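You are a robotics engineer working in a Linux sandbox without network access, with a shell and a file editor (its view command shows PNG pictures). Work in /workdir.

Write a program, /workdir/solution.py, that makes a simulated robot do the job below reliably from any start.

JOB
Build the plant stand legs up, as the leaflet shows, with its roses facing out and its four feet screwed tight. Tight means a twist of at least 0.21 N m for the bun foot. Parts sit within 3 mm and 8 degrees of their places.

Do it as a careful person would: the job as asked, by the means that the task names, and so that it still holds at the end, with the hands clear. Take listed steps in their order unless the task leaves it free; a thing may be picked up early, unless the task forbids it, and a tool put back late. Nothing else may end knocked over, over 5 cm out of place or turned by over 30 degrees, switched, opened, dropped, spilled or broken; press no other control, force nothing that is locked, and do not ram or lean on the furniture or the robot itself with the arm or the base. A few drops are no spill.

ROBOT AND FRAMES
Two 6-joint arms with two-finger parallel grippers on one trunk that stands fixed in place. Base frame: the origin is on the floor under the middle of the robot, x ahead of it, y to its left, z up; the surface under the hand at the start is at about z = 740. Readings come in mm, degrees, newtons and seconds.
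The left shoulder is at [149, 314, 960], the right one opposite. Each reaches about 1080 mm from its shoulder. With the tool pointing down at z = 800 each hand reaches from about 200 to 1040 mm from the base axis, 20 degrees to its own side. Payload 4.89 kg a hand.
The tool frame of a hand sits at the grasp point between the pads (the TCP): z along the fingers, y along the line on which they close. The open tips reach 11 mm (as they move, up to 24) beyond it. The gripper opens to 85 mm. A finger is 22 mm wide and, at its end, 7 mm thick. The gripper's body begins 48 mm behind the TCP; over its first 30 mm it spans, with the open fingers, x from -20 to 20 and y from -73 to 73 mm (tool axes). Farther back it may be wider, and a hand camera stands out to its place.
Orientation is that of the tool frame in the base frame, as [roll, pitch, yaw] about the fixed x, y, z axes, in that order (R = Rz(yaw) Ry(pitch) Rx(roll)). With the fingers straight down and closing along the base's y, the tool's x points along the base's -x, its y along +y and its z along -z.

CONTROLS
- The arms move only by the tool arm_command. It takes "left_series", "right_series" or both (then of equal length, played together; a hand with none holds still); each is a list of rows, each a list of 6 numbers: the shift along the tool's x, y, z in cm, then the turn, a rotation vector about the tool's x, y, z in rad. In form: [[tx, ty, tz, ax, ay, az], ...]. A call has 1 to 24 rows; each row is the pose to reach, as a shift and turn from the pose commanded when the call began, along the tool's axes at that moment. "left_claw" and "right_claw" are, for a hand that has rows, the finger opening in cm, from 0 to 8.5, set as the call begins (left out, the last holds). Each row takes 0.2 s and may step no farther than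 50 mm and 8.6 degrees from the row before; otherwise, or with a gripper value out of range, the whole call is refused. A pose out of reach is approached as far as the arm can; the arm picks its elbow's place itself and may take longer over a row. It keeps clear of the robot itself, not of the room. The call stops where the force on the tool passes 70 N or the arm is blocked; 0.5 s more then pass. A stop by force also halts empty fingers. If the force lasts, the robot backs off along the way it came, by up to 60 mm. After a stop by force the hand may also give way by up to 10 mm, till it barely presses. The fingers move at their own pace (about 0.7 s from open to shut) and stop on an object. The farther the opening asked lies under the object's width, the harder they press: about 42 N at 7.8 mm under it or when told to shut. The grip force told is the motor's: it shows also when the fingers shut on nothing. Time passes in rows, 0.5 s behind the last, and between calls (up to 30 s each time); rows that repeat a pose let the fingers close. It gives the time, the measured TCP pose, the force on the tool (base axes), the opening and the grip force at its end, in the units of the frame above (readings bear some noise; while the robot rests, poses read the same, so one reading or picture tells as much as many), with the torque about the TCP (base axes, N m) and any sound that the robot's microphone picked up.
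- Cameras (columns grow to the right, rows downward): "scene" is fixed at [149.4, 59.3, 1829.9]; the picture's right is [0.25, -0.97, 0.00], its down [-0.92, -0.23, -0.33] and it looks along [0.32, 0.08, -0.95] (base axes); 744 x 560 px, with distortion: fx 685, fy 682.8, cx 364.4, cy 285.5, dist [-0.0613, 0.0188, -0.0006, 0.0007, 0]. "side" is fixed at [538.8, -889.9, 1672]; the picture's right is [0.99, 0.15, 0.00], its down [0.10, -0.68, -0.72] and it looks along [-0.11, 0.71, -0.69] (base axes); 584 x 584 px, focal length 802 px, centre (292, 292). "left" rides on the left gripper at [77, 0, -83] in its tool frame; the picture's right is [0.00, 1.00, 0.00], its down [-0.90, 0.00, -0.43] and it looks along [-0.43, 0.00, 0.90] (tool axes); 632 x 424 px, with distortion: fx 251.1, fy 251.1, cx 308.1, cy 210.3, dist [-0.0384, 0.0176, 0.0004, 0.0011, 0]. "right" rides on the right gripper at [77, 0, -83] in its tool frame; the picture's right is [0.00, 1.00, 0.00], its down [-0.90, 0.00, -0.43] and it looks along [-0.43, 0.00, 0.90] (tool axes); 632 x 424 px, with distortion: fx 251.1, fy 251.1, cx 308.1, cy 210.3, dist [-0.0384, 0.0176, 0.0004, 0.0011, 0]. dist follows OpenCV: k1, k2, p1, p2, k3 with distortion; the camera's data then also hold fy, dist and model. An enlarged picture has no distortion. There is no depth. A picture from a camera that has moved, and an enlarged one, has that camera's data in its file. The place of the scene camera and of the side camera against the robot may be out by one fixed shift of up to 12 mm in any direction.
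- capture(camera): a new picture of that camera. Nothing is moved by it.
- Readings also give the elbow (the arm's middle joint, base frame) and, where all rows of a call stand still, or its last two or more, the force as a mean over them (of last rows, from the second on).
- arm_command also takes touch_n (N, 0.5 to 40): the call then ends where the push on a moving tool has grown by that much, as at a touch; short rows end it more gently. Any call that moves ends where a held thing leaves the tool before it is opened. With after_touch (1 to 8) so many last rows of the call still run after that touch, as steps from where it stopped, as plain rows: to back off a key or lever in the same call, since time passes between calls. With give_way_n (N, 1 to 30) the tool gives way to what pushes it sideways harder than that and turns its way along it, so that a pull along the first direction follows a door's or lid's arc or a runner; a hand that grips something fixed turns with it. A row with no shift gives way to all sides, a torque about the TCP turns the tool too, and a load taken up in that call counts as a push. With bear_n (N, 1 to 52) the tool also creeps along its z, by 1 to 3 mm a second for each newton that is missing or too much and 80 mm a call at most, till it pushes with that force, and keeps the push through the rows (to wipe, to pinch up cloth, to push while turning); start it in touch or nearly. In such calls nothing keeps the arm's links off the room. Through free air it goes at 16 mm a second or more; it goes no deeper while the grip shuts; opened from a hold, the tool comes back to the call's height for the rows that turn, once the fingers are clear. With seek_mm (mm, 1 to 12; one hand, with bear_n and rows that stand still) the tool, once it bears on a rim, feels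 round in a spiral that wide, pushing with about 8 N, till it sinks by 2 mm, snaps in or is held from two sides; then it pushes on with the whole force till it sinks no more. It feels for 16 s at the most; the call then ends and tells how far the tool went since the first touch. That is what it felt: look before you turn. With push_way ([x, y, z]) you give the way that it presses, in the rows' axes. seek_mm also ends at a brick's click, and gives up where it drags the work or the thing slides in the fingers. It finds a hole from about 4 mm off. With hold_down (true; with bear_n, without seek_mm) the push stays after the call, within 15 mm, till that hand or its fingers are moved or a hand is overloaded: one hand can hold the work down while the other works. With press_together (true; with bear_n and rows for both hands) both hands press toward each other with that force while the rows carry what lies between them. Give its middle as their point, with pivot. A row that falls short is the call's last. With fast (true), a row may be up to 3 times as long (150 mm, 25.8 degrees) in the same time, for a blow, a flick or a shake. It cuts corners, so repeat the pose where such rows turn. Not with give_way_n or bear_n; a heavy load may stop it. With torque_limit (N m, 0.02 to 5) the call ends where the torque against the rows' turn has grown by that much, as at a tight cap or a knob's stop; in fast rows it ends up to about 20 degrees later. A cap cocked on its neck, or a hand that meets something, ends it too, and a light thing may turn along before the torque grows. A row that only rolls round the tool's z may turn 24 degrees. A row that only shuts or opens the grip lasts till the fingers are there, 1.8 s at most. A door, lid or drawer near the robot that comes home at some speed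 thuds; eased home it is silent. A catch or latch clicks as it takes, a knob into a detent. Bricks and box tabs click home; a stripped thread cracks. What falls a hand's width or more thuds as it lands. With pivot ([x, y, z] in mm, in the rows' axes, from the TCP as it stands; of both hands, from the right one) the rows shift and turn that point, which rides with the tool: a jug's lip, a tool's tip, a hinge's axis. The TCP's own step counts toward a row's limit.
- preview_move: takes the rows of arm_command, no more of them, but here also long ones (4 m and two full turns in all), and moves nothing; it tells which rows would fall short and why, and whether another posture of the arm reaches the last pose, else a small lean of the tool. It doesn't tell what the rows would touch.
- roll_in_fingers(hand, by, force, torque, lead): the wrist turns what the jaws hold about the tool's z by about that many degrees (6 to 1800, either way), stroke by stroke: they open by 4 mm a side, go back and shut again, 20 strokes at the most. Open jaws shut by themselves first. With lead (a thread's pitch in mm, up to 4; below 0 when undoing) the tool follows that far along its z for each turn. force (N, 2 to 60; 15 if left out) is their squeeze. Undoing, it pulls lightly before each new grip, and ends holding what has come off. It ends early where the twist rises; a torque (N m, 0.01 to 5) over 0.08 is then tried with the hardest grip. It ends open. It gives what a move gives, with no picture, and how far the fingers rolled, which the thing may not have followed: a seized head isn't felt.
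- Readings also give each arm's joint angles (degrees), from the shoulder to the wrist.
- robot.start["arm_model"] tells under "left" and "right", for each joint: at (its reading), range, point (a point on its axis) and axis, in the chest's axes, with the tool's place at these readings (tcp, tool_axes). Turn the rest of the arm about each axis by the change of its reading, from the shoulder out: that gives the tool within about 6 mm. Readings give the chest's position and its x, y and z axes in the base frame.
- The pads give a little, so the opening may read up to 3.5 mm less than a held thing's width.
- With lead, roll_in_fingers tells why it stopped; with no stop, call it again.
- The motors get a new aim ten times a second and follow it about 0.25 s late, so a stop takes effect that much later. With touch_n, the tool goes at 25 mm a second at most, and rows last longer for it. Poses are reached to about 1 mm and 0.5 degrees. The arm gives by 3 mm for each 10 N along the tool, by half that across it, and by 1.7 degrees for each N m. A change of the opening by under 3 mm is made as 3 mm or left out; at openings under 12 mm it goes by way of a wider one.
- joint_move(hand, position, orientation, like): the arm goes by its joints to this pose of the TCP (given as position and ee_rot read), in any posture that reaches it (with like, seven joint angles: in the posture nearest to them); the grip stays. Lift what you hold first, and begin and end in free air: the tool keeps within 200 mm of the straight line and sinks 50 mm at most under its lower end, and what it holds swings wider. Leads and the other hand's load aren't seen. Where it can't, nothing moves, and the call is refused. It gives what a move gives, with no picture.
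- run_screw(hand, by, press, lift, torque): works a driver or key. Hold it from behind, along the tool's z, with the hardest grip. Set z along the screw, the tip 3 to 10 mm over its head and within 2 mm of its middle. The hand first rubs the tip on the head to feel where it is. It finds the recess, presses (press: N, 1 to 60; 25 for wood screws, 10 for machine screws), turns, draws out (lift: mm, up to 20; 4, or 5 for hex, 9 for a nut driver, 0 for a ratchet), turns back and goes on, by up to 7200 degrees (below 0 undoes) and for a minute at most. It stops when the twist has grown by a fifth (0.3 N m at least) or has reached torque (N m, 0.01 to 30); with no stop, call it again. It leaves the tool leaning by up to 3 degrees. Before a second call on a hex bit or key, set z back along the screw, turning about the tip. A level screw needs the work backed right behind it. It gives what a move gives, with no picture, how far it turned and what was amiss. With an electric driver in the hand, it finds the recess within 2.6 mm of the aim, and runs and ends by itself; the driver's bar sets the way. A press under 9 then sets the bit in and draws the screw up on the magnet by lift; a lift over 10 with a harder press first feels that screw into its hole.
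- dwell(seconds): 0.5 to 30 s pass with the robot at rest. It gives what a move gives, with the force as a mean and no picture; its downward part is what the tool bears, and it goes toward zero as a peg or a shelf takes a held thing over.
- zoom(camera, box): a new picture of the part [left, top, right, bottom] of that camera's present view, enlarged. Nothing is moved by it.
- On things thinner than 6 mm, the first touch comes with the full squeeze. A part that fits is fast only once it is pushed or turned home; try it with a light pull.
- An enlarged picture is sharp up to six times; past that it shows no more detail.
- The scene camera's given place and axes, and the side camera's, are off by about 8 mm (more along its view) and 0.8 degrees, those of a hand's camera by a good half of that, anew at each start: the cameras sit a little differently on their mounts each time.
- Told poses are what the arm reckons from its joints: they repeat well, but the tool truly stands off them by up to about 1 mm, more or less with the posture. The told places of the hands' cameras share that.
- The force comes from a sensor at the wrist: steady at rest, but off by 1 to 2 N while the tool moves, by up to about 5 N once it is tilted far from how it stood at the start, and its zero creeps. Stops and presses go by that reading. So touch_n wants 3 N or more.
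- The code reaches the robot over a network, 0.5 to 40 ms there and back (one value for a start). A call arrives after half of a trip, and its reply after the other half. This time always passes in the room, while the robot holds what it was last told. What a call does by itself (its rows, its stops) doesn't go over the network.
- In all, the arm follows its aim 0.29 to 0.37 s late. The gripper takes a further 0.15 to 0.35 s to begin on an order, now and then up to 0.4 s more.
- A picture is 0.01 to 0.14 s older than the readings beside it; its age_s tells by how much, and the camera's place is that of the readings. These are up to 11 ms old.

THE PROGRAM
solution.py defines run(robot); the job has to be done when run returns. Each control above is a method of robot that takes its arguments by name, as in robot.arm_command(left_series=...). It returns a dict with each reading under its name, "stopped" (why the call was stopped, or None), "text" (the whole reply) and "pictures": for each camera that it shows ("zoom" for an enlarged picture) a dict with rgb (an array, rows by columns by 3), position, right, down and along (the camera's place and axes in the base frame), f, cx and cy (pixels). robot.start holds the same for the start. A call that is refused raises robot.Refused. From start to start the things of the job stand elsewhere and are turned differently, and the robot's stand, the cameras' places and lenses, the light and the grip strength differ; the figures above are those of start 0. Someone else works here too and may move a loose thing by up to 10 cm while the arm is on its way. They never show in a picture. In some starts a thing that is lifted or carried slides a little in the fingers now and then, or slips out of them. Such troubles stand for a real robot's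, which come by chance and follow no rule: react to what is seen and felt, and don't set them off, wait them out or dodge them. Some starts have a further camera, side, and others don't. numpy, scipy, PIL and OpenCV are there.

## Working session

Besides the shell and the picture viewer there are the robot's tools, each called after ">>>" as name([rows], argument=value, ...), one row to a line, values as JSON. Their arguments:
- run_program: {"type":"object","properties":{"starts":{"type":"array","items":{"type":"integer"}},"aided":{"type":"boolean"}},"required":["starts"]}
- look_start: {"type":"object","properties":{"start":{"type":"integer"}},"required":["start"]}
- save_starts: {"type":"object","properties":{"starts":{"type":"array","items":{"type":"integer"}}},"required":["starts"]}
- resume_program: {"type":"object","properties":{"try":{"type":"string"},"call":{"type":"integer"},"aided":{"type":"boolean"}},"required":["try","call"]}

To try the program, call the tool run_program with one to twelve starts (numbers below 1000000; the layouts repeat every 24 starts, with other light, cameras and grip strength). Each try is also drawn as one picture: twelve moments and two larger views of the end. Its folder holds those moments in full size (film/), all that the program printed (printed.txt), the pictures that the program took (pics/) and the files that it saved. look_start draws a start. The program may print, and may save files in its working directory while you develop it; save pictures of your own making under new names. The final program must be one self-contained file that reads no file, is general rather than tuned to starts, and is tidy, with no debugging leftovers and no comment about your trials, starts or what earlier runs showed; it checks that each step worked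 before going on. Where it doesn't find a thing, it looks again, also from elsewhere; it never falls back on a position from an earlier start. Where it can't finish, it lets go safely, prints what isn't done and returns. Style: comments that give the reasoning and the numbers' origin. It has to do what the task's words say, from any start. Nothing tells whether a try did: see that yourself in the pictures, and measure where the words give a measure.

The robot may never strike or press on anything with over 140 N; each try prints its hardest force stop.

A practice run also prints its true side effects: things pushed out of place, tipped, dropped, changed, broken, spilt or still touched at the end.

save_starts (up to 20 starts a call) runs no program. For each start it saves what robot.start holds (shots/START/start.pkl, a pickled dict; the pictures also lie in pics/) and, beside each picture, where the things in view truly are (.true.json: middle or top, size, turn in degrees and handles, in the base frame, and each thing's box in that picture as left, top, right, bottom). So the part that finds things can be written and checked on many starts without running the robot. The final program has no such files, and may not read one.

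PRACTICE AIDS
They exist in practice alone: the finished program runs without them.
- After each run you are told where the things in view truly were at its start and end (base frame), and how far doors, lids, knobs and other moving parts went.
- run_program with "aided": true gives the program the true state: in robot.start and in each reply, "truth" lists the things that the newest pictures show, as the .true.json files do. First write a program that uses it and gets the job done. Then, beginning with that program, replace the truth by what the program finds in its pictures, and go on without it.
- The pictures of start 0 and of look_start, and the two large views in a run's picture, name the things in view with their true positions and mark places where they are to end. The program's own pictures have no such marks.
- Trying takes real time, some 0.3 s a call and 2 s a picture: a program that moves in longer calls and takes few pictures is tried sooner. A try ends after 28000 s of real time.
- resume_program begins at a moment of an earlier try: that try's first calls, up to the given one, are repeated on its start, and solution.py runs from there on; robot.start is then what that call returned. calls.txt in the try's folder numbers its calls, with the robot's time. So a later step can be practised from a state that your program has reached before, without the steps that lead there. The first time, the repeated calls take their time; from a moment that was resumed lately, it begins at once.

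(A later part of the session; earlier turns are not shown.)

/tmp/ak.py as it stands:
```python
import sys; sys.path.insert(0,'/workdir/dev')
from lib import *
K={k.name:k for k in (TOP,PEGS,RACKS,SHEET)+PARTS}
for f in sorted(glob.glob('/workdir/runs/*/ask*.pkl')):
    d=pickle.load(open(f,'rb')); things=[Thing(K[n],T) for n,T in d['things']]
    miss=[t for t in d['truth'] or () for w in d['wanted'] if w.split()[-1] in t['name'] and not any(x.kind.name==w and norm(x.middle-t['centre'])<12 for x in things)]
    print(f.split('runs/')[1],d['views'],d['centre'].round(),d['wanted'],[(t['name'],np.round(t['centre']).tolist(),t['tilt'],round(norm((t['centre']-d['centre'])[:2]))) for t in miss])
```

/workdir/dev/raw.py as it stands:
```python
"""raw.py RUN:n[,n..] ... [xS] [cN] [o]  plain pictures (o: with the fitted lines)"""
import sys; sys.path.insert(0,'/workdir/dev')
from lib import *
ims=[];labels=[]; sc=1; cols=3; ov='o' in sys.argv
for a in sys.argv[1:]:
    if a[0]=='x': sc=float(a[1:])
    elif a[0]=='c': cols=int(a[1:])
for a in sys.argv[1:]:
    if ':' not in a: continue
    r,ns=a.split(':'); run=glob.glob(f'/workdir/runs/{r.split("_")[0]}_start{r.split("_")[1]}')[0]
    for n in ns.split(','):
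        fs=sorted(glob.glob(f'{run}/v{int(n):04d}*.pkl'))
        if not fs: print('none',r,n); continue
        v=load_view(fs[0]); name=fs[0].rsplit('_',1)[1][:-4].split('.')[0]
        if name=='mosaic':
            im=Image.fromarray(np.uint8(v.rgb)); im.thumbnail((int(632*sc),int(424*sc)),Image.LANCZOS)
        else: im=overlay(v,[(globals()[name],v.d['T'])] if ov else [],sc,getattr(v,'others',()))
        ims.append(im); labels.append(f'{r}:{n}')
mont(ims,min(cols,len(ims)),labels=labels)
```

>>> run_program(starts=[24,33,49,50,51,52,53,54,55,59,60,63], aided=true)

```text
start 24: the program ran to its end; ended at 1851 s after 888 calls; force stops 0; side effects: none; picture: runs/034_start24/film.png
truly, at the start (base frame, mm): stand top middle [419.0, 171.0, 828.0], turned 179.0 degrees; corner block middle [246.0, 26.0, 760.0], turned 122.0 degrees; rose apron middle [249.0, 155.0, 760.0], turned 134.0 degrees; turned leg middle [266.0, 370.0, 787.0], turned -106.0 degrees; corner block middle [322.0, 337.0, 760.0], turned 6.0 degrees; rose apron middle [375.0, -10.0, 766.0], turned -90.0 degrees; turned leg middle [465.0, 321.0, 796.0], turned 174.0 degrees; corner block middle [468.0, 532.0, 760.0], turned -56.0 degrees; rose apron middle [445.0, -10.0, 766.0], turned -90.0 degrees; turned leg middle [380.0, 487.0, 787.0], turned -72.0 degrees; corner block middle [265.0, 511.0, 760.0], turned -80.0 degrees; rose apron middle [511.0, -271.0, 760.0], turned 161.0 degrees; turned leg middle [592.0, 550.0, 787.0], turned -171.0 degrees; cross rail middle [504.0, -123.0, 746.0], turned 173.0 degrees; cross rail middle [398.0, -185.0, 746.0], turned -6.0 degrees; bun foot middle [314.0, 427.0, 753.0], turned -82.0 degrees
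truly, at the end (base frame, mm): stand top middle [419.0, 172.0, 828.0], turned 179.0 degrees; corner block middle [490.0, 98.0, 776.0], turned 89.0 degrees; rose apron middle [421.0, 247.0, 776.0], turned 178.0 degrees; turned leg middle [493.0, 243.0, 843.0], turned -125.0 degrees; corner block middle [346.0, 101.0, 776.0], turned -1.0 degrees; rose apron middle [418.0, 98.0, 776.0], turned -1.0 degrees; turned leg middle [489.0, 98.0, 843.0], turned 155.0 degrees; corner block middle [493.0, 243.0, 776.0], turned 179.0 degrees; rose apron middle [346.0, 172.0, 776.0], turned -91.0 degrees; turned leg middle [345.0, 101.0, 843.0], turned -86.0 degrees; corner block middle [348.0, 246.0, 776.0], turned -89.0 degrees; rose apron middle [493.0, 172.0, 776.0], turned 89.0 degrees; turned leg middle [348.0, 245.0, 843.0], turned -118.0 degrees; cross rail middle [419.0, 172.0, 897.0], turned 134.0 degrees; cross rail middle [419.0, 172.0, 897.0], turned 44.0 degrees; bun foot middle [345.0, 102.0, 916.0], turned -144.0 degrees

start 33: the program ran to its end; ended at 1668 s after 817 calls; force stops 0; side effects: none; picture: runs/034_start33/film.png
truly, at the start (base frame, mm): stand top middle [749.0, -469.0, 828.0], turned -139.0 degrees; corner block middle [621.0, -380.0, 760.0], turned 90.0 degrees; rose apron middle [348.0, -702.0, 760.0], turned -21.0 degrees; turned leg middle [929.0, -230.0, 787.0], turned -173.0 degrees; corner block middle [972.0, -268.0, 760.0], turned 130.0 degrees; rose apron middle [407.0, -505.0, 760.0], turned -138.0 degrees; turned leg middle [818.0, -198.0, 787.0], turned 31.0 degrees; corner block middle [1127.0, -368.0, 760.0], turned 26.0 degrees; rose apron middle [584.0, -606.0, 766.0], turned -147.0 degrees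; turned leg middle [863.0, -155.0, 787.0], turned 138.0 degrees; corner block middle [787.0, -301.0, 760.0], turned 179.0 degrees; rose apron middle [622.0, -665.0, 766.0], turned -147.0 degrees; turned leg middle [705.0, -268.0, 787.0], turned -164.0 degrees; cross rail middle [488.0, -676.0, 746.0], turned -43.0 degrees; cross rail middle [456.0, -725.0, 746.0], turned -44.0 degrees; bun foot middle [856.0, -255.0, 753.0], turned -143.0 degrees
truly, at the end (base frame, mm): stand top middle [747.0, -468.0, 828.0], turned -140.0 degrees; corner block middle [645.0, -460.0, 776.0], turned -47.0 degrees; rose apron middle [692.0, -517.0, 776.0], turned -50.0 degrees; turned leg middle [646.0, -460.0, 843.0], turned 170.0 degrees; corner block middle [850.0, -477.0, 776.0], turned 130.0 degrees; rose apron middle [797.0, -525.0, 776.0], turned 40.0 degrees; turned leg middle [849.0, -476.0, 843.0], turned 14.0 degrees; corner block middle [739.0, -571.0, 776.0], turned 41.0 degrees; rose apron middle [805.0, -420.0, 776.0], turned 130.0 degrees; turned leg middle [755.0, -367.0, 843.0], turned 128.0 degrees; corner block middle [756.0, -366.0, 776.0], turned -138.0 degrees; rose apron middle [701.0, -411.0, 776.0], turned -140.0 degrees; turned leg middle [738.0, -570.0, 843.0], turned 173.0 degrees; cross rail middle [748.0, -468.0, 897.0], turned -5.0 degrees; cross rail middle [747.0, -468.0, 897.0], turned 85.0 degrees; bun foot middle [646.0, -460.0, 916.0], turned 173.0 degrees

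start 49: the program ran to its end; ended at 1451 s after 710 calls; force stops 0; side effects: none; picture: runs/034_start49/film.png
truly, at the start (base frame, mm): stand top middle [729.0, -416.0, 828.0], turned -134.0 degrees; corner block middle [727.0, -199.0, 760.0], turned -128.0 degrees; rose apron middle [427.0, -511.0, 760.0], turned -129.0 degrees; turned leg middle [992.0, -200.0, 787.0], turned -36.0 degrees; corner block middle [551.0, -377.0, 760.0], turned -175.0 degrees; rose apron middle [581.0, -537.0, 766.0], turned -134.0 degrees; turned leg middle [1037.0, -166.0, 787.0], turned -10.0 degrees; corner block middle [646.0, -287.0, 760.0], turned 10.0 degrees; rose apron middle [405.0, -707.0, 760.0], turned -132.0 degrees; turned leg middle [894.0, -309.0, 796.0], turned 156.0 degrees; corner block middle [821.0, -523.0, 760.0], turned 53.0 degrees; rose apron middle [683.0, -634.0, 766.0], turned -134.0 degrees; turned leg middle [679.0, -230.0, 787.0], turned 105.0 degrees; cross rail middle [597.0, -705.0, 746.0], turned -43.0 degrees; cross rail middle [485.0, -663.0, 746.0], turned -45.0 degrees; bun foot middle [823.0, -144.0, 753.0], turned -114.0 degrees
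truly, at the end (base frame, mm): stand top middle [728.0, -413.0, 828.0], turned -136.0 degrees; corner block middle [830.0, -416.0, 776.0], turned 133.0 degrees; rose apron middle [779.0, -467.0, 776.0], turned 44.0 degrees; turned leg middle [830.0, -415.0, 843.0], turned -48.0 degrees; corner block middle [727.0, -515.0, 776.0], turned 44.0 degrees; rose apron middle [782.0, -362.0, 776.0], turned 134.0 degrees; turned leg middle [627.0, -411.0, 843.0], turned -38.0 degrees; corner block middle [626.0, -412.0, 776.0], turned -45.0 degrees; rose apron middle [676.0, -465.0, 776.0], turned -46.0 degrees; turned leg middle [726.0, -516.0, 843.0], turned 137.0 degrees; corner block middle [730.0, -311.0, 776.0], turned -136.0 degrees; rose apron middle [676.0, -360.0, 776.0], turned -136.0 degrees; turned leg middle [730.0, -311.0, 843.0], turned 99.0 degrees; cross rail middle [729.0, -413.0, 897.0], turned -1.0 degrees; cross rail middle [729.0, -414.0, 897.0], turned -91.0 degrees; bun foot middle [830.0, -415.0, 916.0], turned -151.0 degrees

start 50: the program ran to its end; ended at 1739 s after 723 calls; force stops 0; side effects: none; picture: runs/034_start50/film.png
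truly, at the start (base frame, mm): 
truly, at the end (base frame, mm):

start 51: the program ran to its end; ended at 1433 s after 684 calls; force stops 0; side effects: none; picture: runs/034_start51/film.png
truly, at the start (base frame, mm): stand top middle [743.0, -497.0, 828.0], turned -136.0 degrees; corner block middle [856.0, -196.0, 760.0], turned 1.0 degrees; rose apron middle [557.0, -745.0, 760.0], turned 131.0 degrees; turned leg middle [1057.0, -426.0, 787.0], turned -177.0 degrees; corner block middle [727.0, -219.0, 760.0], turned 47.0 degrees; rose apron middle [499.0, -506.0, 760.0], turned -127.0 degrees; turned leg middle [1045.0, -273.0, 787.0], turned -93.0 degrees; corner block middle [767.0, -327.0, 760.0], turned 130.0 degrees; rose apron middle [619.0, -671.0, 766.0], turned -128.0 degrees; turned leg middle [624.0, -373.0, 787.0], turned 43.0 degrees; corner block middle [917.0, -232.0, 760.0], turned -131.0 degrees; rose apron middle [675.0, -713.0, 766.0], turned -128.0 degrees; turned leg middle [952.0, -268.0, 787.0], turned 145.0 degrees; cross rail middle [398.0, -796.0, 746.0], turned 128.0 degrees; cross rail middle [465.0, -731.0, 746.0], turned -43.0 degrees; bun foot middle [825.0, -125.0, 753.0], turned -104.0 degrees
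truly, at the end (base frame, mm): stand top middle [737.0, -502.0, 828.0], turned -138.0 degrees; corner block middle [740.0, -400.0, 776.0], turned -137.0 degrees; rose apron middle [790.0, -452.0, 776.0], turned 132.0 degrees; turned leg middle [741.0, -401.0, 843.0], turned 174.0 degrees; corner block middle [635.0, -498.0, 776.0], turned -51.0 degrees; rose apron middle [681.0, -552.0, 776.0], turned -47.0 degrees; turned leg middle [634.0, -497.0, 843.0], turned -108.0 degrees; corner block middle [732.0, -604.0, 776.0], turned 40.0 degrees; rose apron middle [786.0, -557.0, 776.0], turned 43.0 degrees; turned leg middle [839.0, -506.0, 843.0], turned 28.0 degrees; corner block middle [839.0, -507.0, 776.0], turned 133.0 degrees; rose apron middle [686.0, -448.0, 776.0], turned -137.0 degrees; turned leg middle [732.0, -604.0, 843.0], turned 123.0 degrees; cross rail middle [736.0, -501.0, 897.0], turned 177.0 degrees; cross rail middle [737.0, -501.0, 897.0], turned -92.0 degrees; bun foot middle [635.0, -497.0, 916.0], turned -145.0 degrees

start 52: the program ran to its end; ended at 1648 s after 784 calls; force stops 0; side effects: none; picture: runs/034_start52/film.png
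truly, at the start (base frame, mm): stand top middle [758.0, 234.0, 828.0], turned 1.0 degrees; corner block middle [552.0, 432.0, 760.0], turned 92.0 degrees; rose apron middle [578.0, 242.0, 760.0], turned 153.0 degrees; turned leg middle [932.0, 459.0, 754.0], turned 97.0 degrees; corner block middle [558.0, 484.0, 760.0], turned -164.0 degrees; rose apron middle [762.0, -219.0, 760.0], turned -146.0 degrees; turned leg middle [613.0, 393.0, 787.0], turned 115.0 degrees; corner block middle [636.0, 449.0, 760.0], turned 179.0 degrees; rose apron middle [757.0, -41.0, 760.0], turned 180.0 degrees; turned leg middle [704.0, 433.0, 787.0], turned 66.0 degrees; corner block middle [604.0, 319.0, 760.0], turned 130.0 degrees; rose apron middle [777.0, 52.0, 766.0], turned -94.0 degrees; turned leg middle [633.0, 589.0, 787.0], turned -118.0 degrees; cross rail middle [626.0, -83.0, 746.0], turned -3.0 degrees; cross rail middle [709.0, -138.0, 746.0], turned -4.0 degrees; bun foot middle [670.0, 528.0, 753.0], turned 74.0 degrees
truly, at the end (base frame, mm): stand top middle [761.0, 232.0, 828.0], turned -3.0 degrees; corner block middle [836.0, 301.0, 776.0], turned 177.0 degrees; rose apron middle [765.0, 306.0, 776.0], turned 177.0 degrees; turned leg middle [837.0, 301.0, 843.0], turned -12.0 degrees; corner block middle [685.0, 163.0, 776.0], turned -1.0 degrees; rose apron middle [686.0, 235.0, 776.0], turned -92.0 degrees; turned leg middle [691.0, 307.0, 843.0], turned 106.0 degrees; corner block middle [830.0, 157.0, 776.0], turned 87.0 degrees; rose apron middle [835.0, 230.0, 776.0], turned 88.0 degrees; turned leg middle [829.0, 157.0, 843.0], turned 46.0 degrees; corner block middle [691.0, 308.0, 776.0], turned -94.0 degrees; rose apron middle [757.0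, 158.0, 776.0], turned -2.0 degrees; turned leg middle [685.0, 164.0, 843.0], turned 173.0 degrees; cross rail middle [760.0, 232.0, 897.0], turned -47.0 degrees; cross rail middle [761.0, 232.0, 897.0], turned 42.0 degrees; bun foot middle [829.0, 157.0, 916.0], turned 46.0 degrees

start 53: the program ran to its end; ended at 1494 s after 692 calls; force stops 0; side effects: none; picture: runs/034_start53/film.png
truly, at the start (base frame, mm): stand top middle [702.0, 240.0, 828.0], turned -88.0 degrees; corner block middle [503.0, 253.0, 760.0], turned -82.0 degrees; rose apron middle [491.0, 37.0, 760.0], turned 80.0 degrees; turned leg middle [705.0, 380.0, 787.0], turned -171.0 degrees; corner block middle [624.0, 451.0, 760.0], turned 17.0 degrees; rose apron middle [640.0, 60.0, 766.0], turned -100.0 degrees; turned leg middle [517.0, 475.0, 787.0], turned -51.0 degrees; corner block middle [562.0, 390.0, 760.0], turned 32.0 degrees; rose apron middle [708.0, 48.0, 766.0], turned -100.0 degrees; turned leg middle [714.0, 475.0, 796.0], turned 165.0 degrees; corner block middle [505.0, 323.0, 760.0], turned -73.0 degrees; rose apron middle [777.0, 35.0, 766.0], turned -100.0 degrees; turned leg middle [881.0, 521.0, 787.0], turned -90.0 degrees; cross rail middle [727.0, -68.0, 746.0], turned 4.0 degrees; cross rail middle [729.0, -152.0, 746.0], turned -9.0 degrees; bun foot middle [744.0, 595.0, 753.0], turned 155.0 degrees
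truly, at the end (base frame, mm): stand top middle [701.0, 240.0, 828.0], turned -90.0 degrees; corner block middle [774.0, 313.0, 776.0], turned -180.0 degrees; rose apron middle [701.0, 314.0, 776.0], turned -180.0 degrees; turned leg middle [773.0, 169.0, 843.0], turned 171.0 degrees; corner block middle [773.0, 167.0, 776.0], turned 89.0 degrees; rose apron middle [701.0, 167.0, 776.0], turned -1.0 degrees; turned leg middle [629.0, 169.0, 843.0], turned -88.0 degrees; corner block middle [628.0, 169.0, 776.0], turned 0.0 degrees; rose apron middle [626.0, 240.0, 776.0], turned -90.0 degrees; turned leg middle [774.0, 312.0, 843.0], turned 153.0 degrees; corner block middle [629.0, 313.0, 776.0], turned -92.0 degrees; rose apron middle [776.0, 241.0, 776.0], turned 90.0 degrees; turned leg middle [629.0, 313.0, 843.0], turned -15.0 degrees; cross rail middle [700.0, 241.0, 897.0], turned -45.0 degrees; cross rail middle [701.0, 241.0, 897.0], turned 45.0 degrees; bun foot middle [772.0, 168.0, 916.0], turned 166.0 degrees

start 54: the program ran to its end; ended at 1302 s after 783 calls; force stops 0; side effects: none; picture: runs/034_start54/film.png
truly, at the start (base frame, mm): stand top middle [727.0, 360.0, 828.0], turned -87.0 degrees; corner block middle [684.0, 586.0, 760.0], turned -163.0 degrees; rose apron middle [547.0, 264.0, 760.0], turned 63.0 degrees; turned leg middle [846.0, 508.0, 796.0], turned -141.0 degrees; corner block middle [542.0, 547.0, 760.0], turned 175.0 degrees; rose apron middle [693.0, 131.0, 766.0], turned -88.0 degrees; turned leg middle [768.0, 675.0, 754.0], turned 172.0 degrees; corner block middle [568.0, 380.0, 760.0], turned 34.0 degrees; rose apron middle [763.0, 134.0, 766.0], turned -88.0 degrees; turned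 leg middle [702.0, 710.0, 787.0], turned -40.0 degrees; corner block middle [963.0, 615.0, 760.0], turned -67.0 degrees; rose apron middle [833.0, 137.0, 766.0], turned -88.0 degrees; turned leg middle [598.0, 541.0, 787.0], turned 48.0 degrees; cross rail middle [743.0, 22.0, 746.0], turned -5.0 degrees; cross rail middle [721.0, -74.0, 746.0], turned 20.0 degrees; bun foot middle [868.0, 690.0, 753.0], turned -119.0 degrees
truly, at the end (base frame, mm): stand top middle [726.0, 360.0, 828.0], turned -87.0 degrees; corner block middle [650.0, 429.0, 776.0], turned -87.0 degrees; rose apron middle [729.0, 286.0, 776.0], turned 3.0 degrees; turned leg middle [794.0, 436.0, 843.0], turned -150.0 degrees; corner block middle [657.0, 284.0, 776.0], turned 4.0 degrees; rose apron middle [652.0, 356.0, 776.0], turned -87.0 degrees; turned leg middle [651.0, 429.0, 843.0], turned 162.0 degrees; corner block middle [802.0, 291.0, 776.0], turned 93.0 degrees; rose apron middle [800.0, 363.0, 776.0], turned 94.0 degrees; turned leg middle [802.0, 292.0, 843.0], turned -139.0 degrees; corner block middle [794.0, 435.0, 776.0], turned -176.0 degrees; rose apron middle [722.0, 434.0, 776.0], turned -178.0 degrees; turned leg middle [658.0, 285.0, 843.0], turned 28.0 degrees; cross rail middle [726.0, 360.0, 903.0], turned -42.0 degrees; cross rail middle [726.0, 360.0, 897.0], turned 48.0 degrees; bun foot middle [868.0, 690.0, 753.0], turned -119.0 degrees

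start 55: the program ran to its end; ended at 1578 s after 730 calls; force stops 0; side effects: none; picture: runs/034_start55/film.png
truly, at the start (base frame, mm): stand top middle [743.0, -389.0, 828.0], turned -56.0 degrees; corner block middle [868.0, -36.0, 760.0], turned 58.0 degrees; rose apron middle [478.0, -409.0, 766.0], turned -133.0 degrees; turned leg middle [689.0, -114.0, 787.0], turned 20.0 degrees; corner block middle [634.0, -168.0, 760.0], turned 40.0 degrees; rose apron middle [471.0, -340.0, 760.0], turned -131.0 degrees; turned leg middle [916.0, -120.0, 787.0], turned 28.0 degrees; corner block middle [859.0, -187.0, 760.0], turned 83.0 degrees; rose apron middle [581.0, -504.0, 766.0], turned -133.0 degrees; turned leg middle [1107.0, -293.0, 787.0], turned 63.0 degrees; corner block middle [704.0, -180.0, 760.0], turned -61.0 degrees; rose apron middle [596.0, -301.0, 760.0], turned -123.0 degrees; turned leg middle [1043.0, -234.0, 787.0], turned 136.0 degrees; cross rail middle [484.0, -551.0, 746.0], turned -45.0 degrees; cross rail middle [397.0, -617.0, 746.0], turned -16.0 degrees; bun foot middle [955.0, -187.0, 753.0], turned 27.0 degrees
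truly, at the end (base frame, mm): stand top middle [737.0, -384.0, 828.0], turned -58.0 degrees; corner block middle [761.0, -285.0, 776.0], turned -149.0 degrees; rose apron middle [699.0, -321.0, 776.0], turned -149.0 degrees; turned leg middle [761.0, -284.0, 843.0], turned 1.0 degrees; corner block middle [836.0, -407.0, 776.0], turned 122.0 degrees; rose apron middle [775.0, -447.0, 776.0], turned 32.0 degrees; turned leg middle [836.0, -407.0, 843.0], turned 13.0 degrees; corner block middle [713.0, -484.0, 776.0], turned 31.0 degrees; rose apron middle [800.0, -346.0, 776.0], turned 122.0 degrees; turned leg middle [638.0, -360.0, 843.0], turned 35.0 degrees; corner block middle [638.0, -359.0, 776.0], turned -59.0 degrees; rose apron middle [675.0, -423.0, 776.0], turned -58.0 degrees; turned leg middle [713.0, -482.0, 843.0], turned 138.0 degrees; cross rail middle [737.0, -383.0, 897.0], turned -14.0 degrees; cross rail middle [737.0, -383.0, 897.0], turned -104.0 degrees; bun foot middle [713.0, -483.0, 916.0], turned 34.0 degrees

start 59: the program ran to its end; ended at 1641 s after 790 calls; force stops 0; side effects: none; picture: runs/034_start59/film.png
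truly, at the start (base frame, mm): stand top middle [733.0, 226.0, 828.0], turned -92.0 degrees; corner block middle [532.0, 414.0, 760.0], turned 129.0 degrees; rose apron middle [551.0, 153.0, 760.0], turned 62.0 degrees; turned leg middle [735.0, 554.0, 787.0], turned 7.0 degrees; corner block middle [587.0, 274.0, 760.0], turned -101.0 degrees; rose apron middle [782.0, -218.0, 760.0], turned 68.0 degrees; turned leg middle [815.0, 562.0, 787.0], turned 55.0 degrees; corner block middle [579.0, 332.0, 760.0], turned -162.0 degrees; rose apron middle [754.0, 27.0, 766.0], turned -92.0 degrees; turned leg middle [689.0, 438.0, 787.0], turned -62.0 degrees; corner block middle [588.0, 411.0, 760.0], turned 167.0 degrees; rose apron middle [824.0, 24.0, 766.0], turned -92.0 degrees; turned leg middle [659.0, 367.0, 787.0], turned -115.0 degrees; cross rail middle [685.0, -79.0, 746.0], turned 2.0 degrees; cross rail middle [712.0, -126.0, 746.0], turned 0.0 degrees; bun foot middle [562.0, 514.0, 753.0], turned 134.0 degrees
truly, at the end (base frame, mm): stand top middle [732.0, 227.0, 828.0], turned -92.0 degrees; corner block middle [663.0, 302.0, 776.0], turned -92.0 degrees; rose apron middle [730.0, 153.0, 776.0], turned -2.0 degrees; turned leg middle [657.0, 157.0, 843.0], turned -91.0 degrees; corner block middle [657.0, 157.0, 776.0], turned -3.0 degrees; rose apron middle [807.0, 225.0, 776.0], turned 88.0 degrees; turned leg middle [807.0, 296.0, 843.0], turned -7.0 degrees; corner block middle [807.0, 296.0, 776.0], turned 178.0 degrees; rose apron middle [658.0, 231.0, 776.0], turned -93.0 degrees; turned leg middle [663.0, 302.0, 843.0], turned -71.0 degrees; corner block middle [801.0, 151.0, 776.0], turned 87.0 degrees; rose apron middle [736.0,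 301.0, 776.0], turned 177.0 degrees; turned leg middle [801.0, 152.0, 843.0], turned -95.0 degrees; cross rail middle [732.0, 227.0, 897.0], turned 133.0 degrees; cross rail middle [732.0, 227.0, 897.0], turned 43.0 degrees; bun foot middle [807.0, 296.0, 916.0], turned 94.0 degrees

start 60: the program ran to its end; ended at 1533 s after 759 calls; force stops 0; side effects: none; picture: runs/034_start60/film.png
truly, at the start (base frame, mm): stand top middle [735.0, 386.0, 828.0], turned -79.0 degrees; corner block middle [597.0, 619.0, 760.0], turned 72.0 degrees; rose apron middle [569.0, 417.0, 760.0], turned 108.0 degrees; turned leg middle [906.0, 628.0, 787.0], turned 78.0 degrees; corner block middle [539.0, 531.0, 760.0], turned 16.0 degrees; rose apron middle [698.0, 181.0, 766.0], turned -96.0 degrees; turned leg middle [661.0, 686.0, 787.0], turned -135.0 degrees; corner block middle [580.0, 271.0, 760.0], turned -168.0 degrees; rose apron middle [694.0, -32.0, 760.0], turned -11.0 degrees; turned leg middle [720.0, 690.0, 787.0], turned 152.0 degrees; corner block middle [815.0, 731.0, 760.0], turned 176.0 degrees; rose apron middle [837.0, 167.0, 766.0], turned -96.0 degrees; turned leg middle [669.0, 616.0, 787.0], turned -60.0 degrees; cross rail middle [726.0, 66.0, 746.0], turned 1.0 degrees; cross rail middle [776.0, 23.0, 746.0], turned 3.0 degrees; bun foot middle [530.0, 626.0, 753.0], turned 32.0 degrees
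truly, at the end (base frame, mm): stand top middle [733.0, 387.0, 828.0], turned -80.0 degrees; corner block middle [792.0, 471.0, 776.0], turned -170.0 degrees; rose apron middle [720.0, 460.0, 776.0], turned -170.0 degrees; turned leg middle [650.0, 446.0, 843.0], turned 70.0 degrees; corner block middle [675.0, 303.0, 776.0], turned 10.0 degrees; rose apron middle [806.0, 399.0, 776.0], turned 101.0 degrees; turned leg middle [791.0, 470.0, 843.0], turned -164.0 degrees; corner block middle [650.0, 447.0, 776.0], turned -79.0 degrees; rose apron middle [748.0, 314.0, 776.0], turned 10.0 degrees; turned leg middle [675.0, 303.0, 843.0], turned 114.0 degrees; corner block middle [818.0, 329.0, 776.0], turned 100.0 degrees; rose apron middle [661.0, 374.0, 776.0], turned -80.0 degrees; turned leg middle [817.0, 329.0, 843.0], turned -81.0 degrees; cross rail middle [733.0, 388.0, 897.0], turned -35.0 degrees; cross rail middle [733.0, 388.0, 897.0], turned 55.0 degrees; bun foot middle [675.0, 304.0, 916.0], turned -23.0 degrees

start 63: the program ran to its end; ended at 519 s after 245 calls; force stops 0; side effects: none; picture: runs/034_start63/film.png
truly, at the start (base frame, mm): stand top middle [737.0, 198.0, 828.0], turned -96.0 degrees; corner block middle [648.0, 422.0, 760.0], turned -92.0 degrees; rose apron middle [704.0, -285.0, 760.0], turned -7.0 degrees; turned leg middle [666.0, 500.0, 787.0], turned 30.0 degrees; corner block middle [562.0, 229.0, 760.0], turned -120.0 degrees; rose apron middle [686.0, -4.0, 766.0], turned -93.0 degrees; turned leg middle [540.0, 388.0, 787.0], turned -149.0 degrees; corner block middle [588.0, 173.0, 760.0], turned 84.0 degrees; rose apron middle [756.0, -8.0, 766.0], turned -93.0 degrees; turned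 leg middle [750.0, 517.0, 787.0], turned -88.0 degrees; corner block middle [940.0, 448.0, 760.0], turned -54.0 degrees; rose apron middle [826.0, -12.0, 766.0], turned -93.0 degrees; turned leg middle [587.0, 311.0, 787.0], turned -149.0 degrees; cross rail middle [770.0, -129.0, 746.0], turned -176.0 degrees; cross rail middle [790.0, -183.0, 746.0], turned 5.0 degrees; bun foot middle [648.0, 345.0, 753.0], turned 119.0 degrees
truly, at the end (base frame, mm): stand top middle [737.0, 198.0, 828.0], turned -96.0 degrees; corner block middle [658.0, 133.0, 776.0], turned -6.0 degrees; rose apron middle [704.0, -285.0, 760.0], turned -7.0 degrees; turned leg middle [666.0, 500.0, 787.0], turned 30.0 degrees; corner block middle [816.0, 262.0, 776.0], turned 175.0 degrees; rose apron middle [686.0, -4.0, 766.0], turned -93.0 degrees; turned leg middle [540.0, 388.0, 787.0], turned -149.0 degrees; corner block middle [673.0, 277.0, 776.0], turned -95.0 degrees; rose apron middle [756.0, -8.0, 766.0], turned -93.0 degrees; turned leg middle [750.0, 517.0, 787.0], turned -88.0 degrees; corner block middle [1035.0, 468.0, 760.0], turned -55.0 degrees; rose apron middle [826.0, -12.0, 766.0], turned -93.0 degrees; turned leg middle [587.0, 311.0, 787.0], turned -149.0 degrees; cross rail middle [770.0, -129.0, 746.0], turned -176.0 degrees; cross rail middle [790.0, -183.0, 746.0], turned 5.0 degrees; bun foot middle [648.0, 345.0, 753.0], turned 119.0 degrees
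```

```bash
cd /workdir; cat dev/brief.py; for s in 24 33 49 50 51 52 53 54 55 59 60 63; do echo "== $s: $(grep -c PICK runs/034_start$s/log.txt) picks; $(tail -2 runs/034_start$s/log.txt | tr '\n' ' ' | cut -c1-200)"; grep -E "TROUBLE|askew|STOP" runs/034_start$s/log.txt | grep -v -E "STOP.*(touch|torque asked)" | cut -c6-150 | head -14; done
```

```text
import sys,glob,re
for d in sorted(glob.glob(f'/workdir/runs/{sys.argv[1]}*'),key=lambda d:int(d.split('start')[1])):
    if len(sys.argv)>2 and d.split('start')[1] not in sys.argv[2:]: continue
    print('==',d.split('/')[-1]); last=''; n=0; prev=''
    for l in open(d+'/log.txt'):
        l=re.sub(r' +',' ',l.strip())
        if 'PICK' in l: last=' '.join(l.split()[1:2]+l.split()[3:]); continue
        odd=any(k in l for k in ('TROUBLE','STOP','SOUND','set down','Error','Not done','end cpu','mouth False','NOTE','is built')) or ('survey' in l and '{}' not in l)
        if 'torque asked' in l: odd=False
        m=re.search(r'held ([\d.]+)',l)
        if m: odd=float(m[1])<0.55
        m=re.search(r'slip ([\d.]+) ([\d.]+)',l)
        if m:
            odd=max(float(m[1]),float(m[2]))>4 and m[0]!=prev; prev=m[0]
            t=re.search(r'true-est \[(.*?)\]',l)
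            if t and 'sight True' in l: odd=odd or max(abs(float(x)) for x in t[1].split())>4.5
        m=re.search(r'down [\d.]+ ([-\d.]+)',l)
        if m: odd=float(m[1])>2.5
        m=re.search(r'proud ([-\d.]+)',l)
        if m: odd=abs(float(m[1]))>1.8
        if odd:
            n+=1
            if n>int(__import__('os').environ.get('N',40)): break
            if last: print('  >',last); last=''
            l=re.sub(r'^\d+ ','',l).replace('; the commanded pose is now the measured one','').replace('stopped in ','')
            print('   ',re.sub(r' (clutter \d+) .*',r' \1',l)[:150])
== 24: 27 picks; The stand is built and its feet are tight. 2605 c888 end cpu 187 
c131 TROUBLE the corner block is no longer where it was
c273 TROUBLE the apron has slipped out of the fingers
c541 TROUBLE the stand is no longer where it was
c785 TROUBLE the bun foot sits too badly in the fingers
== 33: 24 picks; The stand is built and its feet are tight. 2381 c817 end cpu 147 
== 49: 20 picks; The stand is built and its feet are tight. 2115 c710 end cpu 103 
c130 TROUBLE the fingers shut to 13 mm on the corner block
== 50: 12 picks; Not done; still to go on: 1 x apron, 4 x leg, 1 x cross rail, 1 x cross rail, 4 x bun foot 2281 c723 end cpu 794 
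c306 TROUBLE the apron has slipped out of the fingers
c318 NOTE askew at [ 650. -639.  740.] 3 []
c318 TROUBLE no hand can get at a apron
c334 NOTE askew at [ 650. -639.  740.] 5 [('apron', 0.64, array([ 646., -629.,  756.]), 103)]
c334 TROUBLE no hand can get at a apron
c350 NOTE askew at [ 650. -639.  740.] 5 []
c359 NOTE askew at [ 703. -457.  741.] 5 []
c370 NOTE askew at [ 213. -764.  741.] 5 []
c379 NOTE askew at [ 288. -826.  741.] 5 []
c388 NOTE askew at [  527. -1026.   740.] 5 []
c395 TROUBLE no hand can get at a apron
c410 NOTE askew at [  527. -1026.   740.] 5 []
c415 NOTE askew at [ 289. -826.  741.] 3 []
c417 TROUBLE the apron is no longer where it was
== 51: 19 picks; The stand is built and its feet are tight. 2071 c684 end cpu 101 
== 52: 24 picks; The stand is built and its feet are tight. 2259 c784 end cpu 124 
== 53: 21 picks; The stand is built and its feet are tight. 2160 c692 end cpu 101 
== 54: 33 picks;  1674 c783 end cpu 218 
c483 TROUBLE the cross rail has slipped out of the fingers
c758 TROUBLE the cross rail isn't down on its seat
c774 NOTE askew at [726. 361. 741.] 5 []
c783 NOTE askew at [757. 425. 741.] 5 [('cross rail', 0.41, array([726., 361., 904.]), 58, array([-0., -1., -1.]), 180)]
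== 55: 22 picks; The stand is built and its feet are tight. 2231 c730 end cpu 138 
== 59: 25 picks; The stand is built and its feet are tight. 2383 c790 end cpu 117 
c123 TROUBLE the corner block is no longer where it was
c749 TROUBLE the bun foot sits too badly in the fingers
== 60: 22 picks; The stand is built and its feet are tight. 2261 c759 end cpu 101 
c484 TROUBLE the left hand stopped: stopped in row 12 (left hand): the force on the tool changed by as much as was asked; the commanded pose now 
== 63: 4 picks; Not done; still to go on: 1 x corner block, 4 x apron, 4 x leg, 1 x cross rail, 1 x cross rail, 4 x bun foot 1112 c245 end cpu 351 
c36 TROUBLE the corner block is no longer where it was
c135 TROUBLE no hand can get at a corner block
c146 TROUBLE no hand can get at a corner block
c155 TROUBLE no hand can get at a corner block
c164 TROUBLE no hand can get at a corner block
c173 TROUBLE no hand can get at a corner block
c182 TROUBLE no hand can get at a corner block
c191 TROUBLE no hand can get at a corner block
c200 TROUBLE no hand can get at a corner block
c209 TROUBLE no hand can get at a corner block
c218 TROUBLE no hand can get at a corner block
c227 TROUBLE no hand can get at a corner block
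c236 TROUBLE no hand can get at a corner block
c245 TROUBLE no hand can get at a corner block
```

```bash
cd /workdir; tail -22 runs/034_start54/log.txt | cut -c1-200; N=60 python3 dev/brief.py 034 54 | tail -42 | cut -c1-170
```

```text
1674 c783 NOTE askew at [757. 425. 741.] 5 [('cross rail', 0.41, array([726., 361., 904.]), 58, array([-0., -1., -1.]), 180)]
1674 c783 survey missing {} clutter 3 top[79] lea[62] boa[72] rac[54] blo[] apr[] leg[] rai[40] foo[100, 92, 89, 92]
1, 1)] * 5, strategy="randtobest1bin", popsize=30, maxiter=40, tol=0,
              ~~~~~~~~~~~~~~~~~~~~~~^^^^^^^^^^^^^^^^^^^^^^^^^^^^^^^^^^^^^^^^^^^^^^^^^^^^^^^^^^^^^^^^^^^^^^^^^^^^^^^^
                                     recombination=0.9, polish=False, seed=int(self.rig.reading["time"])).x
                                     ^^^^^^^^^^^^^^^^^^^^^^^^^^^^^^^^^^^^^^^^^^^^^^^^^^^^^^^^^^^^^^^^^^^^
    return fun(*args, **kwargs)
    ret = solver.solve()
    self._calculate_population_energies(
    ~~~~~~~~~~~~~~~~~~~~~~~~~~~~~~~~~~~^
        self.population[self.feasible]))
        ^^^^^^^^^^^^^^^^^^^^^^^^^^^^^^^
    raise RuntimeError(
    ...<2 lines>...
    ) from e
RuntimeError: The map-like callable must be of the form f(func, iterable), returning a sequence of numbers the same length as 'iterable'

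1674 c783 end cpu 218
== 034_start54
  > c29 corner block [962. 616. 761.] left lean -11 z 11 cost 0.0
    c37 set down at [670. 516. 741.]
  > c431 leg [767. 674. 755.] left lean 120 z 40 cost 1.2
    c440 set down at [592. 559. 758.]
  > c474 cross rail [743. 23. 747.] left lean 0 z 2 cost 0.1
    c483 TROUBLE the cross rail has slipped out of the fingers
  > c490 cross rail [721. -73. 747.] left lean -180 z 10 cost 0.2
    c499 set down at [670. 606. 753.]
  > c521 cross rail [670. 605. 746.] left lean -180 z 10 cost 0.0
    c529 set down at [820. -99. 753.]
  > c539 cross rail [820. -99. 747.] left lean -180 z 10 cost 0.1
    c547 set down at [670. 606. 753.]
  > c557 cross rail [670. 606. 747.] left lean -180 z 10 cost 0.0
    c565 set down at [820. -99. 753.]
  > c575 cross rail [820. -99. 747.] left lean -180 z 10 cost 0.1
    c583 set down at [670. 606. 753.]
  > c593 cross rail [670. 606. 747.] left lean -180 z 10 cost 0.0
    c601 set down at [820. -99. 753.]
  > c611 cross rail [820. -99. 747.] left lean -180 z 10 cost 0.1
    c619 set down at [670. 606. 753.]
  > c629 cross rail [670. 606. 747.] left lean -180 z 10 cost 0.0
    c637 set down at [820. -99. 753.]
  > c647 cross rail [820. -99. 747.] left lean -180 z 10 cost 0.1
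    c655 set down at [670. 606. 753.]
  > c711 cross rail [768. -3. 747.] left lean -180 z 10 cost 0.1
    c752 NOTE bear 6 {} sank 0.2 [-0.6 -0.6 6.3]
    c753 NOTE bear 10 {} sank 0.2 [-0.3 0.3 8.3]
    c754 NOTE bear 16 {} sank -0.1 [-1.4 0.2 14.9]
    c755 proud 4.2
    c758 TROUBLE the cross rail isn't down on its seat
    c774 NOTE askew at [726. 361. 741.] 5 []
    c783 NOTE askew at [757. 425. 741.] 5 [('cross rail', 0.41, array([726., 361., 904.]), 58, array([-0., -1., -1.]), 180)]
    raise RuntimeError(
    RuntimeError: The map-like callable must be of the form f(func, iterable), returning a sequence of numbers the same length as 'iterable'
    c783 end cpu 218
```

```bash
cd /workdir; awk '{split($2,a,"c"); if (a[2]>=474 && a[2]<=500 || a[2]>=655 && a[2]<=760) print}' runs/034_start54/log.txt | cut -c6-190 | grep -v "fit LEG\|fit BLOCK" | head -90
```

```text
c474 PICK cross rail [743.  23. 747.] left lean 0 z 2 cost 0.1
c476    fit RAIL 0.98 [ 0.3  0.1 -0.1  0.   0.  -0.1]
c482    held 0.92 [-0.4  0.5  0.3 -0.3]
c482    sight True  slip 0.8 0.4 | true-taken [ 0.4 -1.   0.7] true-est [ 0.9 -1.7  0.5] tilt true 0 est 0.2 taken 0.1
c482    aim [  0. -40.  -0.] open 19.9
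c483 TROUBLE the cross rail has slipped out of the fingers
c490 survey missing {} clutter 3 top[79] lea[62] boa[72] rac[54] blo[] apr[] leg[] rai[94, 72] foo[100, 92, 89, 92]
c490 PICK cross rail [721. -73. 747.] left lean -180 z 10 cost 0.2
c493    fit RAIL 0.99 [ 0.6  0.1 -0.1 -0.   0.  -0. ]
c499    held 0.88 [-0.1  0.1  0.5 -0.8]
c499    sight True  slip 0.5 0.8 | true-taken [ 1.  -0.6  0.2] true-est [ 1.2 -0.7  0.1] tilt true 180 est 0.5 taken 0.3
c499 set down at [670. 606. 753.]
c655    held 0.88 [-0.4  0.2 -0.1  1.2]
c655    sight True  slip 0.5 1.2 | true-taken [ 1.  -1.3  1.9] true-est [ 1.3 -1.7  1.5] tilt true 177 est 1.7 taken 0.6
c655 set down at [670. 606. 753.]
c658    held 0.93 [-0.  -0.2 -1.  -0.8]
c658    sight True  slip 1.2 0.6 | true-taken [ 0.5 -1.5  1.7] true-est [ 0.8 -1.7  2.7] tilt true 178 est 0.7 taken 1.1
c665    fit RAIL 0.99 [ 0.2 -0.7 -0.   0.  -0.  -0.3]
c665 PICK cross rail [670. 606. 747.] left lean -180 z 10 cost 0.0
c667    fit RAIL 0.99 [-0.2 -1.1 -0.1 -0.   0.  -0.3]
c667    fit RAIL 0.93 [ 0.1  0.  -0.1 -0.   0.  -0. ]
c667 PICK cross rail [669. 604. 747.] left lean 0 z 2 cost 0.0
c669    fit RAIL 0.91 [ 0.   0.  -0.1 -0.   0.  -0. ]
c675    held 0.83 [ 0.   0.   0.5 -0.3]
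c675    sight True  slip 0.5 0.3 | true-taken [ 0.2 -1.5  0.4] true-est [ 0.2 -1.5  0.1] tilt true 180 est 0.1 taken 0.2
c675    aim [-25.   40.   -0.1] open 19.9
c677    held 0.81 [-0.6 -0.4 -1.9  4.5]
c677    fit RAIL 0.80 [ 0.  -0.  -0.2  0.1 -0.1  0. ]
c679    fit RAIL 0.89 [-0.1  0.1 -0.5  0.2 -0.2 -0. ]
c679    sight True C slip 0.9 3.9 | true-taken [ 0.7 -0.7  2.3] true-est [ 0.9 -0.5  0.9] tilt true 176 est 4.1 taken 0.2
c680    fit STAND 0.80 [ 0.1  0.2 -0.   0.  -0.   0. ]
c684    fit TIPS 0.89 [ 0.3 -0.2  0.  -0.  -0.  -0. ]
c699    mouth True -10.7 [ 0.9  0.4 -0.4] [-10.5  -0.3   1.6]
c700    down 13.5 -0.2 [ 0.9  0.2 -0.3]
c708    proud -1.4
c710    fit STAND 0.83 [ 0.1  0.3 -0.   0.  -0.  -0. ]
c711    fit RAIL 0.81 [ 0.2 -0.1  0.8  0.  -0.  -0.1]
c711 PICK cross rail [768.  -3. 747.] left lean -180 z 10 cost 0.1
c713    fit RAIL 0.99 [ 0.4  0.  -0.1  0.   0.  -0. ]
c719    held 0.88 [-0.8  0.3  0.5 -0.4]
c719    sight True  slip 1.0 0.4 | true-taken [ 0.5 -1.   0.7] true-est [ 1.4 -1.2  0.4] tilt true 180 est 0.4 taken 0.3
c719    aim [-25.  -40.   -0.2] open 19.9
c721    held 0.92 [ 0.3  0.2  1.6 -0.8]
c721    fit RAIL 0.92 [-0.   0.   0.1  0.   0.   0. ]
c723    fit RAIL 0.96 [ 0.2  0.2  1.1  0.6  0.6 -0.2]
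c723    sight True C slip 1.2 0.3 | true-taken [-1.3 -1.   1. ] true-est [-0.7 -1.9  0.6] tilt true 179 est 0.5 taken 0.8
c724    fit STAND 0.72 [ 0.1 -0.1  0.  -0.   0.  -0. ]
c728    fit TIPS 0.90 [ 0.1  0.1 -0.  -0.   0.   0. ]
c743    mouth True -10.7 [ 0.9 -0.1 -1.3] [-3.4  6.2 -1.3]
c744    down 13.5 -0.2 [ 0.8 -0.3 -1.1]
c752 NOTE bear 6 {} sank 0.2 [-0.6 -0.6  6.3]
c753 NOTE bear 10 {} sank 0.2 [-0.3  0.3  8.3]
c754 NOTE bear 16 {} sank -0.1 [-1.4  0.2 14.9]
c755    proud 4.2
c757    fit CROSS 0.79 [ 0.   0.1 -0.  -0.   0.   0.1]
c758    fit RAIL 0.94 [0.3 0.2 3.7 0.  0.  0.1]
c758 TROUBLE the cross rail isn't down on its seat
```

```bash
cd /workdir; awk '{split($2,a,"c"); if (a[2]>=296 && a[2]<=420) print}' runs/034_start50/log.txt | cut -c1-200 | grep -v "fit LEG\|fit BLOCK\|fit RAIL\|fit FOOT\|fit PEG\|fit RACK\|fit STAND" | head -40; awk '{split($2,a,"c"); if (a[2]>=266 && a[2]<=300) print}' runs/034_start24/log.txt | cut -c1-200 | grep -E "PICK|TROUBLE|survey"; python3 /tmp/ak.py | grep 034 | head -5 | cut -c1-200; python3 dev/raw.py 034_start50:327,329,331,333 2>&1 | tail -1
```

```text
 702 c298    fit APRON 1.00 [-0.  -0.9 -0.   0.  -0.   0.8]
 703 c298 PICK apron [ 637. -675.  766.] right lean 0 z 25 cost 0.5
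 709 c301    fit APRON 0.85 [-0.4  0.4  0.  -0.   0.  -0. ]
 715 c306 TROUBLE the apron has slipped out of the fingers
 737 c316    fit APRON 0.34 [-0.6 -2.2 -0.   0.  -0.   1.6]
 737 c316    fit APRON 0.10 [-2.6 -2.5 -0.   0.  -0.  -0.9]
 737 c316    fit APRON 0.58 [-2.4 -3.4  0.   0.  -0.   1.6]
 737 c316    fit APRON 0.49 [ 0.1 -0.4 -0.  -0.   0.  -0. ]
 737 c316    fit APRON 0.37 [-2.3 -4.7 -0.  -0.  -0.   3.8]
 737 c316    fit APRON 0.42 [ 2.7  3.1  0.   0.   0.  -0. ]
 737 c316    fit APRON 0.00 [-0. -0.  0.  0.  0.  0.]
 737 c316    fit APRON 0.00 [-0. -0.  0.  0.  0.  0.]
 738 c316    fit APRON 0.35 [6.2 1.  0.  0.  0.  1.6]
 738 c316    fit APRON 0.11 [3.4 4.9 0.  0.  0.  0.8]
 738 c316    fit APRON 0.00 [-0. -0.  0.  0.  0.  0.]
 738 c316    fit APRON 0.00 [-0. -0.  0.  0.  0.  0.]
 738 c316    fit APRON 0.00 [-0.  0.  0.  0.  0.  0.]
 738 c316    fit APRON 0.00 [-0.  0.  0.  0.  0.  0.]
 738 c316    fit APRON 0.09 [-0.4 -2.3 -0.  -0.   0.  -0.3]
 738 c316    fit APRON 0.04 [-0.3 -0.5 -0.   0.   0.   0.3]
 738 c316    fit APRON 0.18 [ 4.8 -4.6 -0.   0.   0.   6.6]
 738 c316    fit APRON 0.16 [-2.4 -3.2 -0.   0.   0.   0.2]
 743 c318    fit APRON 0.74 [-0.1 -2.1  0.   0.  -0.  -1.9]
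 743 c318    fit APRON 0.31 [-2.6  1.4  0.   0.  -0.  -0.2]
 743 c318    fit APRON 0.68 [-2.  -1.6 -0.  -0.  -0.  -2. ]
 744 c318 NOTE askew at [ 650. -639.  740.] 3 []
 744 c318 survey missing {} clutter 4 top[88] lea[71] boa[70] rac[38] blo[] apr[68] leg[80, 79, 78, 68] rai[81, 95] foo[93, 97, 96, 94]
 817 c318 TROUBLE no hand can get at a apron
 847 c328    fit APRON 0.39 [-3.9 -6.1 -0.   0.  -0.   1.6]
 847 c328    fit APRON 0.10 [ 0.8 -0.7 -0.  -0.   0.   3. ]
 847 c328    fit APRON 0.57 [-2.3 -3.1  0.   0.  -0.   1.6]
 847 c328    fit APRON 0.50 [-0.1 -0.5 -0.  -0.   0.   0. ]
 847 c328    fit APRON 0.36 [-2.1 -3.8 -0.   0.  -0.   3.2]
 847 c328    fit APRON 0.09 [ 0.6 -6.9 -0.  -0.   0.   4.8]
 847 c328    fit APRON 0.11 [-0.6 -1.8 -0.  -0.   0.   0.9]
 847 c328    fit APRON 0.05 [-0.  -0.2 -0.   0.   0.  -0.2]
 847 c328    fit APRON 0.00 [-0. -0.  0.  0.  0.  0.]
 847 c328    fit APRON 0.00 [-0.  0.  0.  0.  0.  0.]
 847 c328    fit APRON 0.07 [ 0.1 -0.1 -0.  -0.   0.  -1. ]
 847 c328    fit APRON 0.01 [-1.2  1.4  0.  -0.  -0.   2.3]
 714 c266 PICK apron [375. -10. 766.] left lean 0 z 13 cost 4.0
 724 c273 TROUBLE the apron has slipped out of the fingers
 756 c287 survey missing {} clutter 4 top[81] lea[70] boa[67] rac[48] blo[] apr[72, 75, 69] leg[83, 85, 82, 80] rai[74, 87] foo[95, 90, 86, 86]
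 767 c287 PICK apron [374. -12. 766.] left lean 0 z 13 cost 4.0
034_start50/ask0318.pkl [313, 316, 318] [ 650. -639.  740.] [] []
034_start50/ask0334.pkl [325, 328, 330, 332, 334] [ 650. -639.  740.] ['apron'] []
034_start50/ask0350.pkl [341, 344, 346, 348, 350] [ 650. -639.  740.] ['apron'] []
034_start50/ask0359.pkl [341, 353, 355, 357, 359] [ 703. -457.  741.] ['apron'] []
034_start50/ask0370.pkl [341, 364, 366, 368, 370] [ 213. -764.  741.] ['apron'] []
IndexError: list index out of range
```

```bash
cd /workdir; python3 dev/raw.py 034_start50:328,330,332,334 c2 2>&1 | tail -1; cat dev/raw.py | head -20
```

```text
IndexError: list index out of range
"""raw.py RUN:n[,n..] ... [xS] [cN] [o]  plain pictures (o: with the fitted lines)"""
import sys; sys.path.insert(0,'/workdir/dev')
from lib import *
ims=[];labels=[]; sc=1; cols=3; ov='o' in sys.argv
for a in sys.argv[1:]:
    if a[0]=='x': sc=float(a[1:])
    elif a[0]=='c': cols=int(a[1:])
for a in sys.argv[1:]:
    if ':' not in a: continue
    r,ns=a.split(':'); run=glob.glob(f'/workdir/runs/{r.split("_")[0]}_start{r.split("_")[1]}')[0]
    for n in ns.split(','):
        fs=sorted(glob.glob(f'{run}/v{int(n):04d}*.pkl'))
        if not fs: print('none',r,n); continue
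        v=load_view(fs[0]); name=fs[0].rsplit('_',1)[1][:-4].split('.')[0]
        if name=='mosaic':
            im=Image.fromarray(np.uint8(v.rgb)); im.thumbnail((int(632*sc),int(424*sc)),Image.LANCZOS)
        else: im=overlay(v,[(globals()[name],v.d['T'])] if ov else [],sc,getattr(v,'others',()))
        ims.append(im); labels.append(f'{r}:{n}')
mont(ims,min(cols,len(ims)),labels=labels)
```

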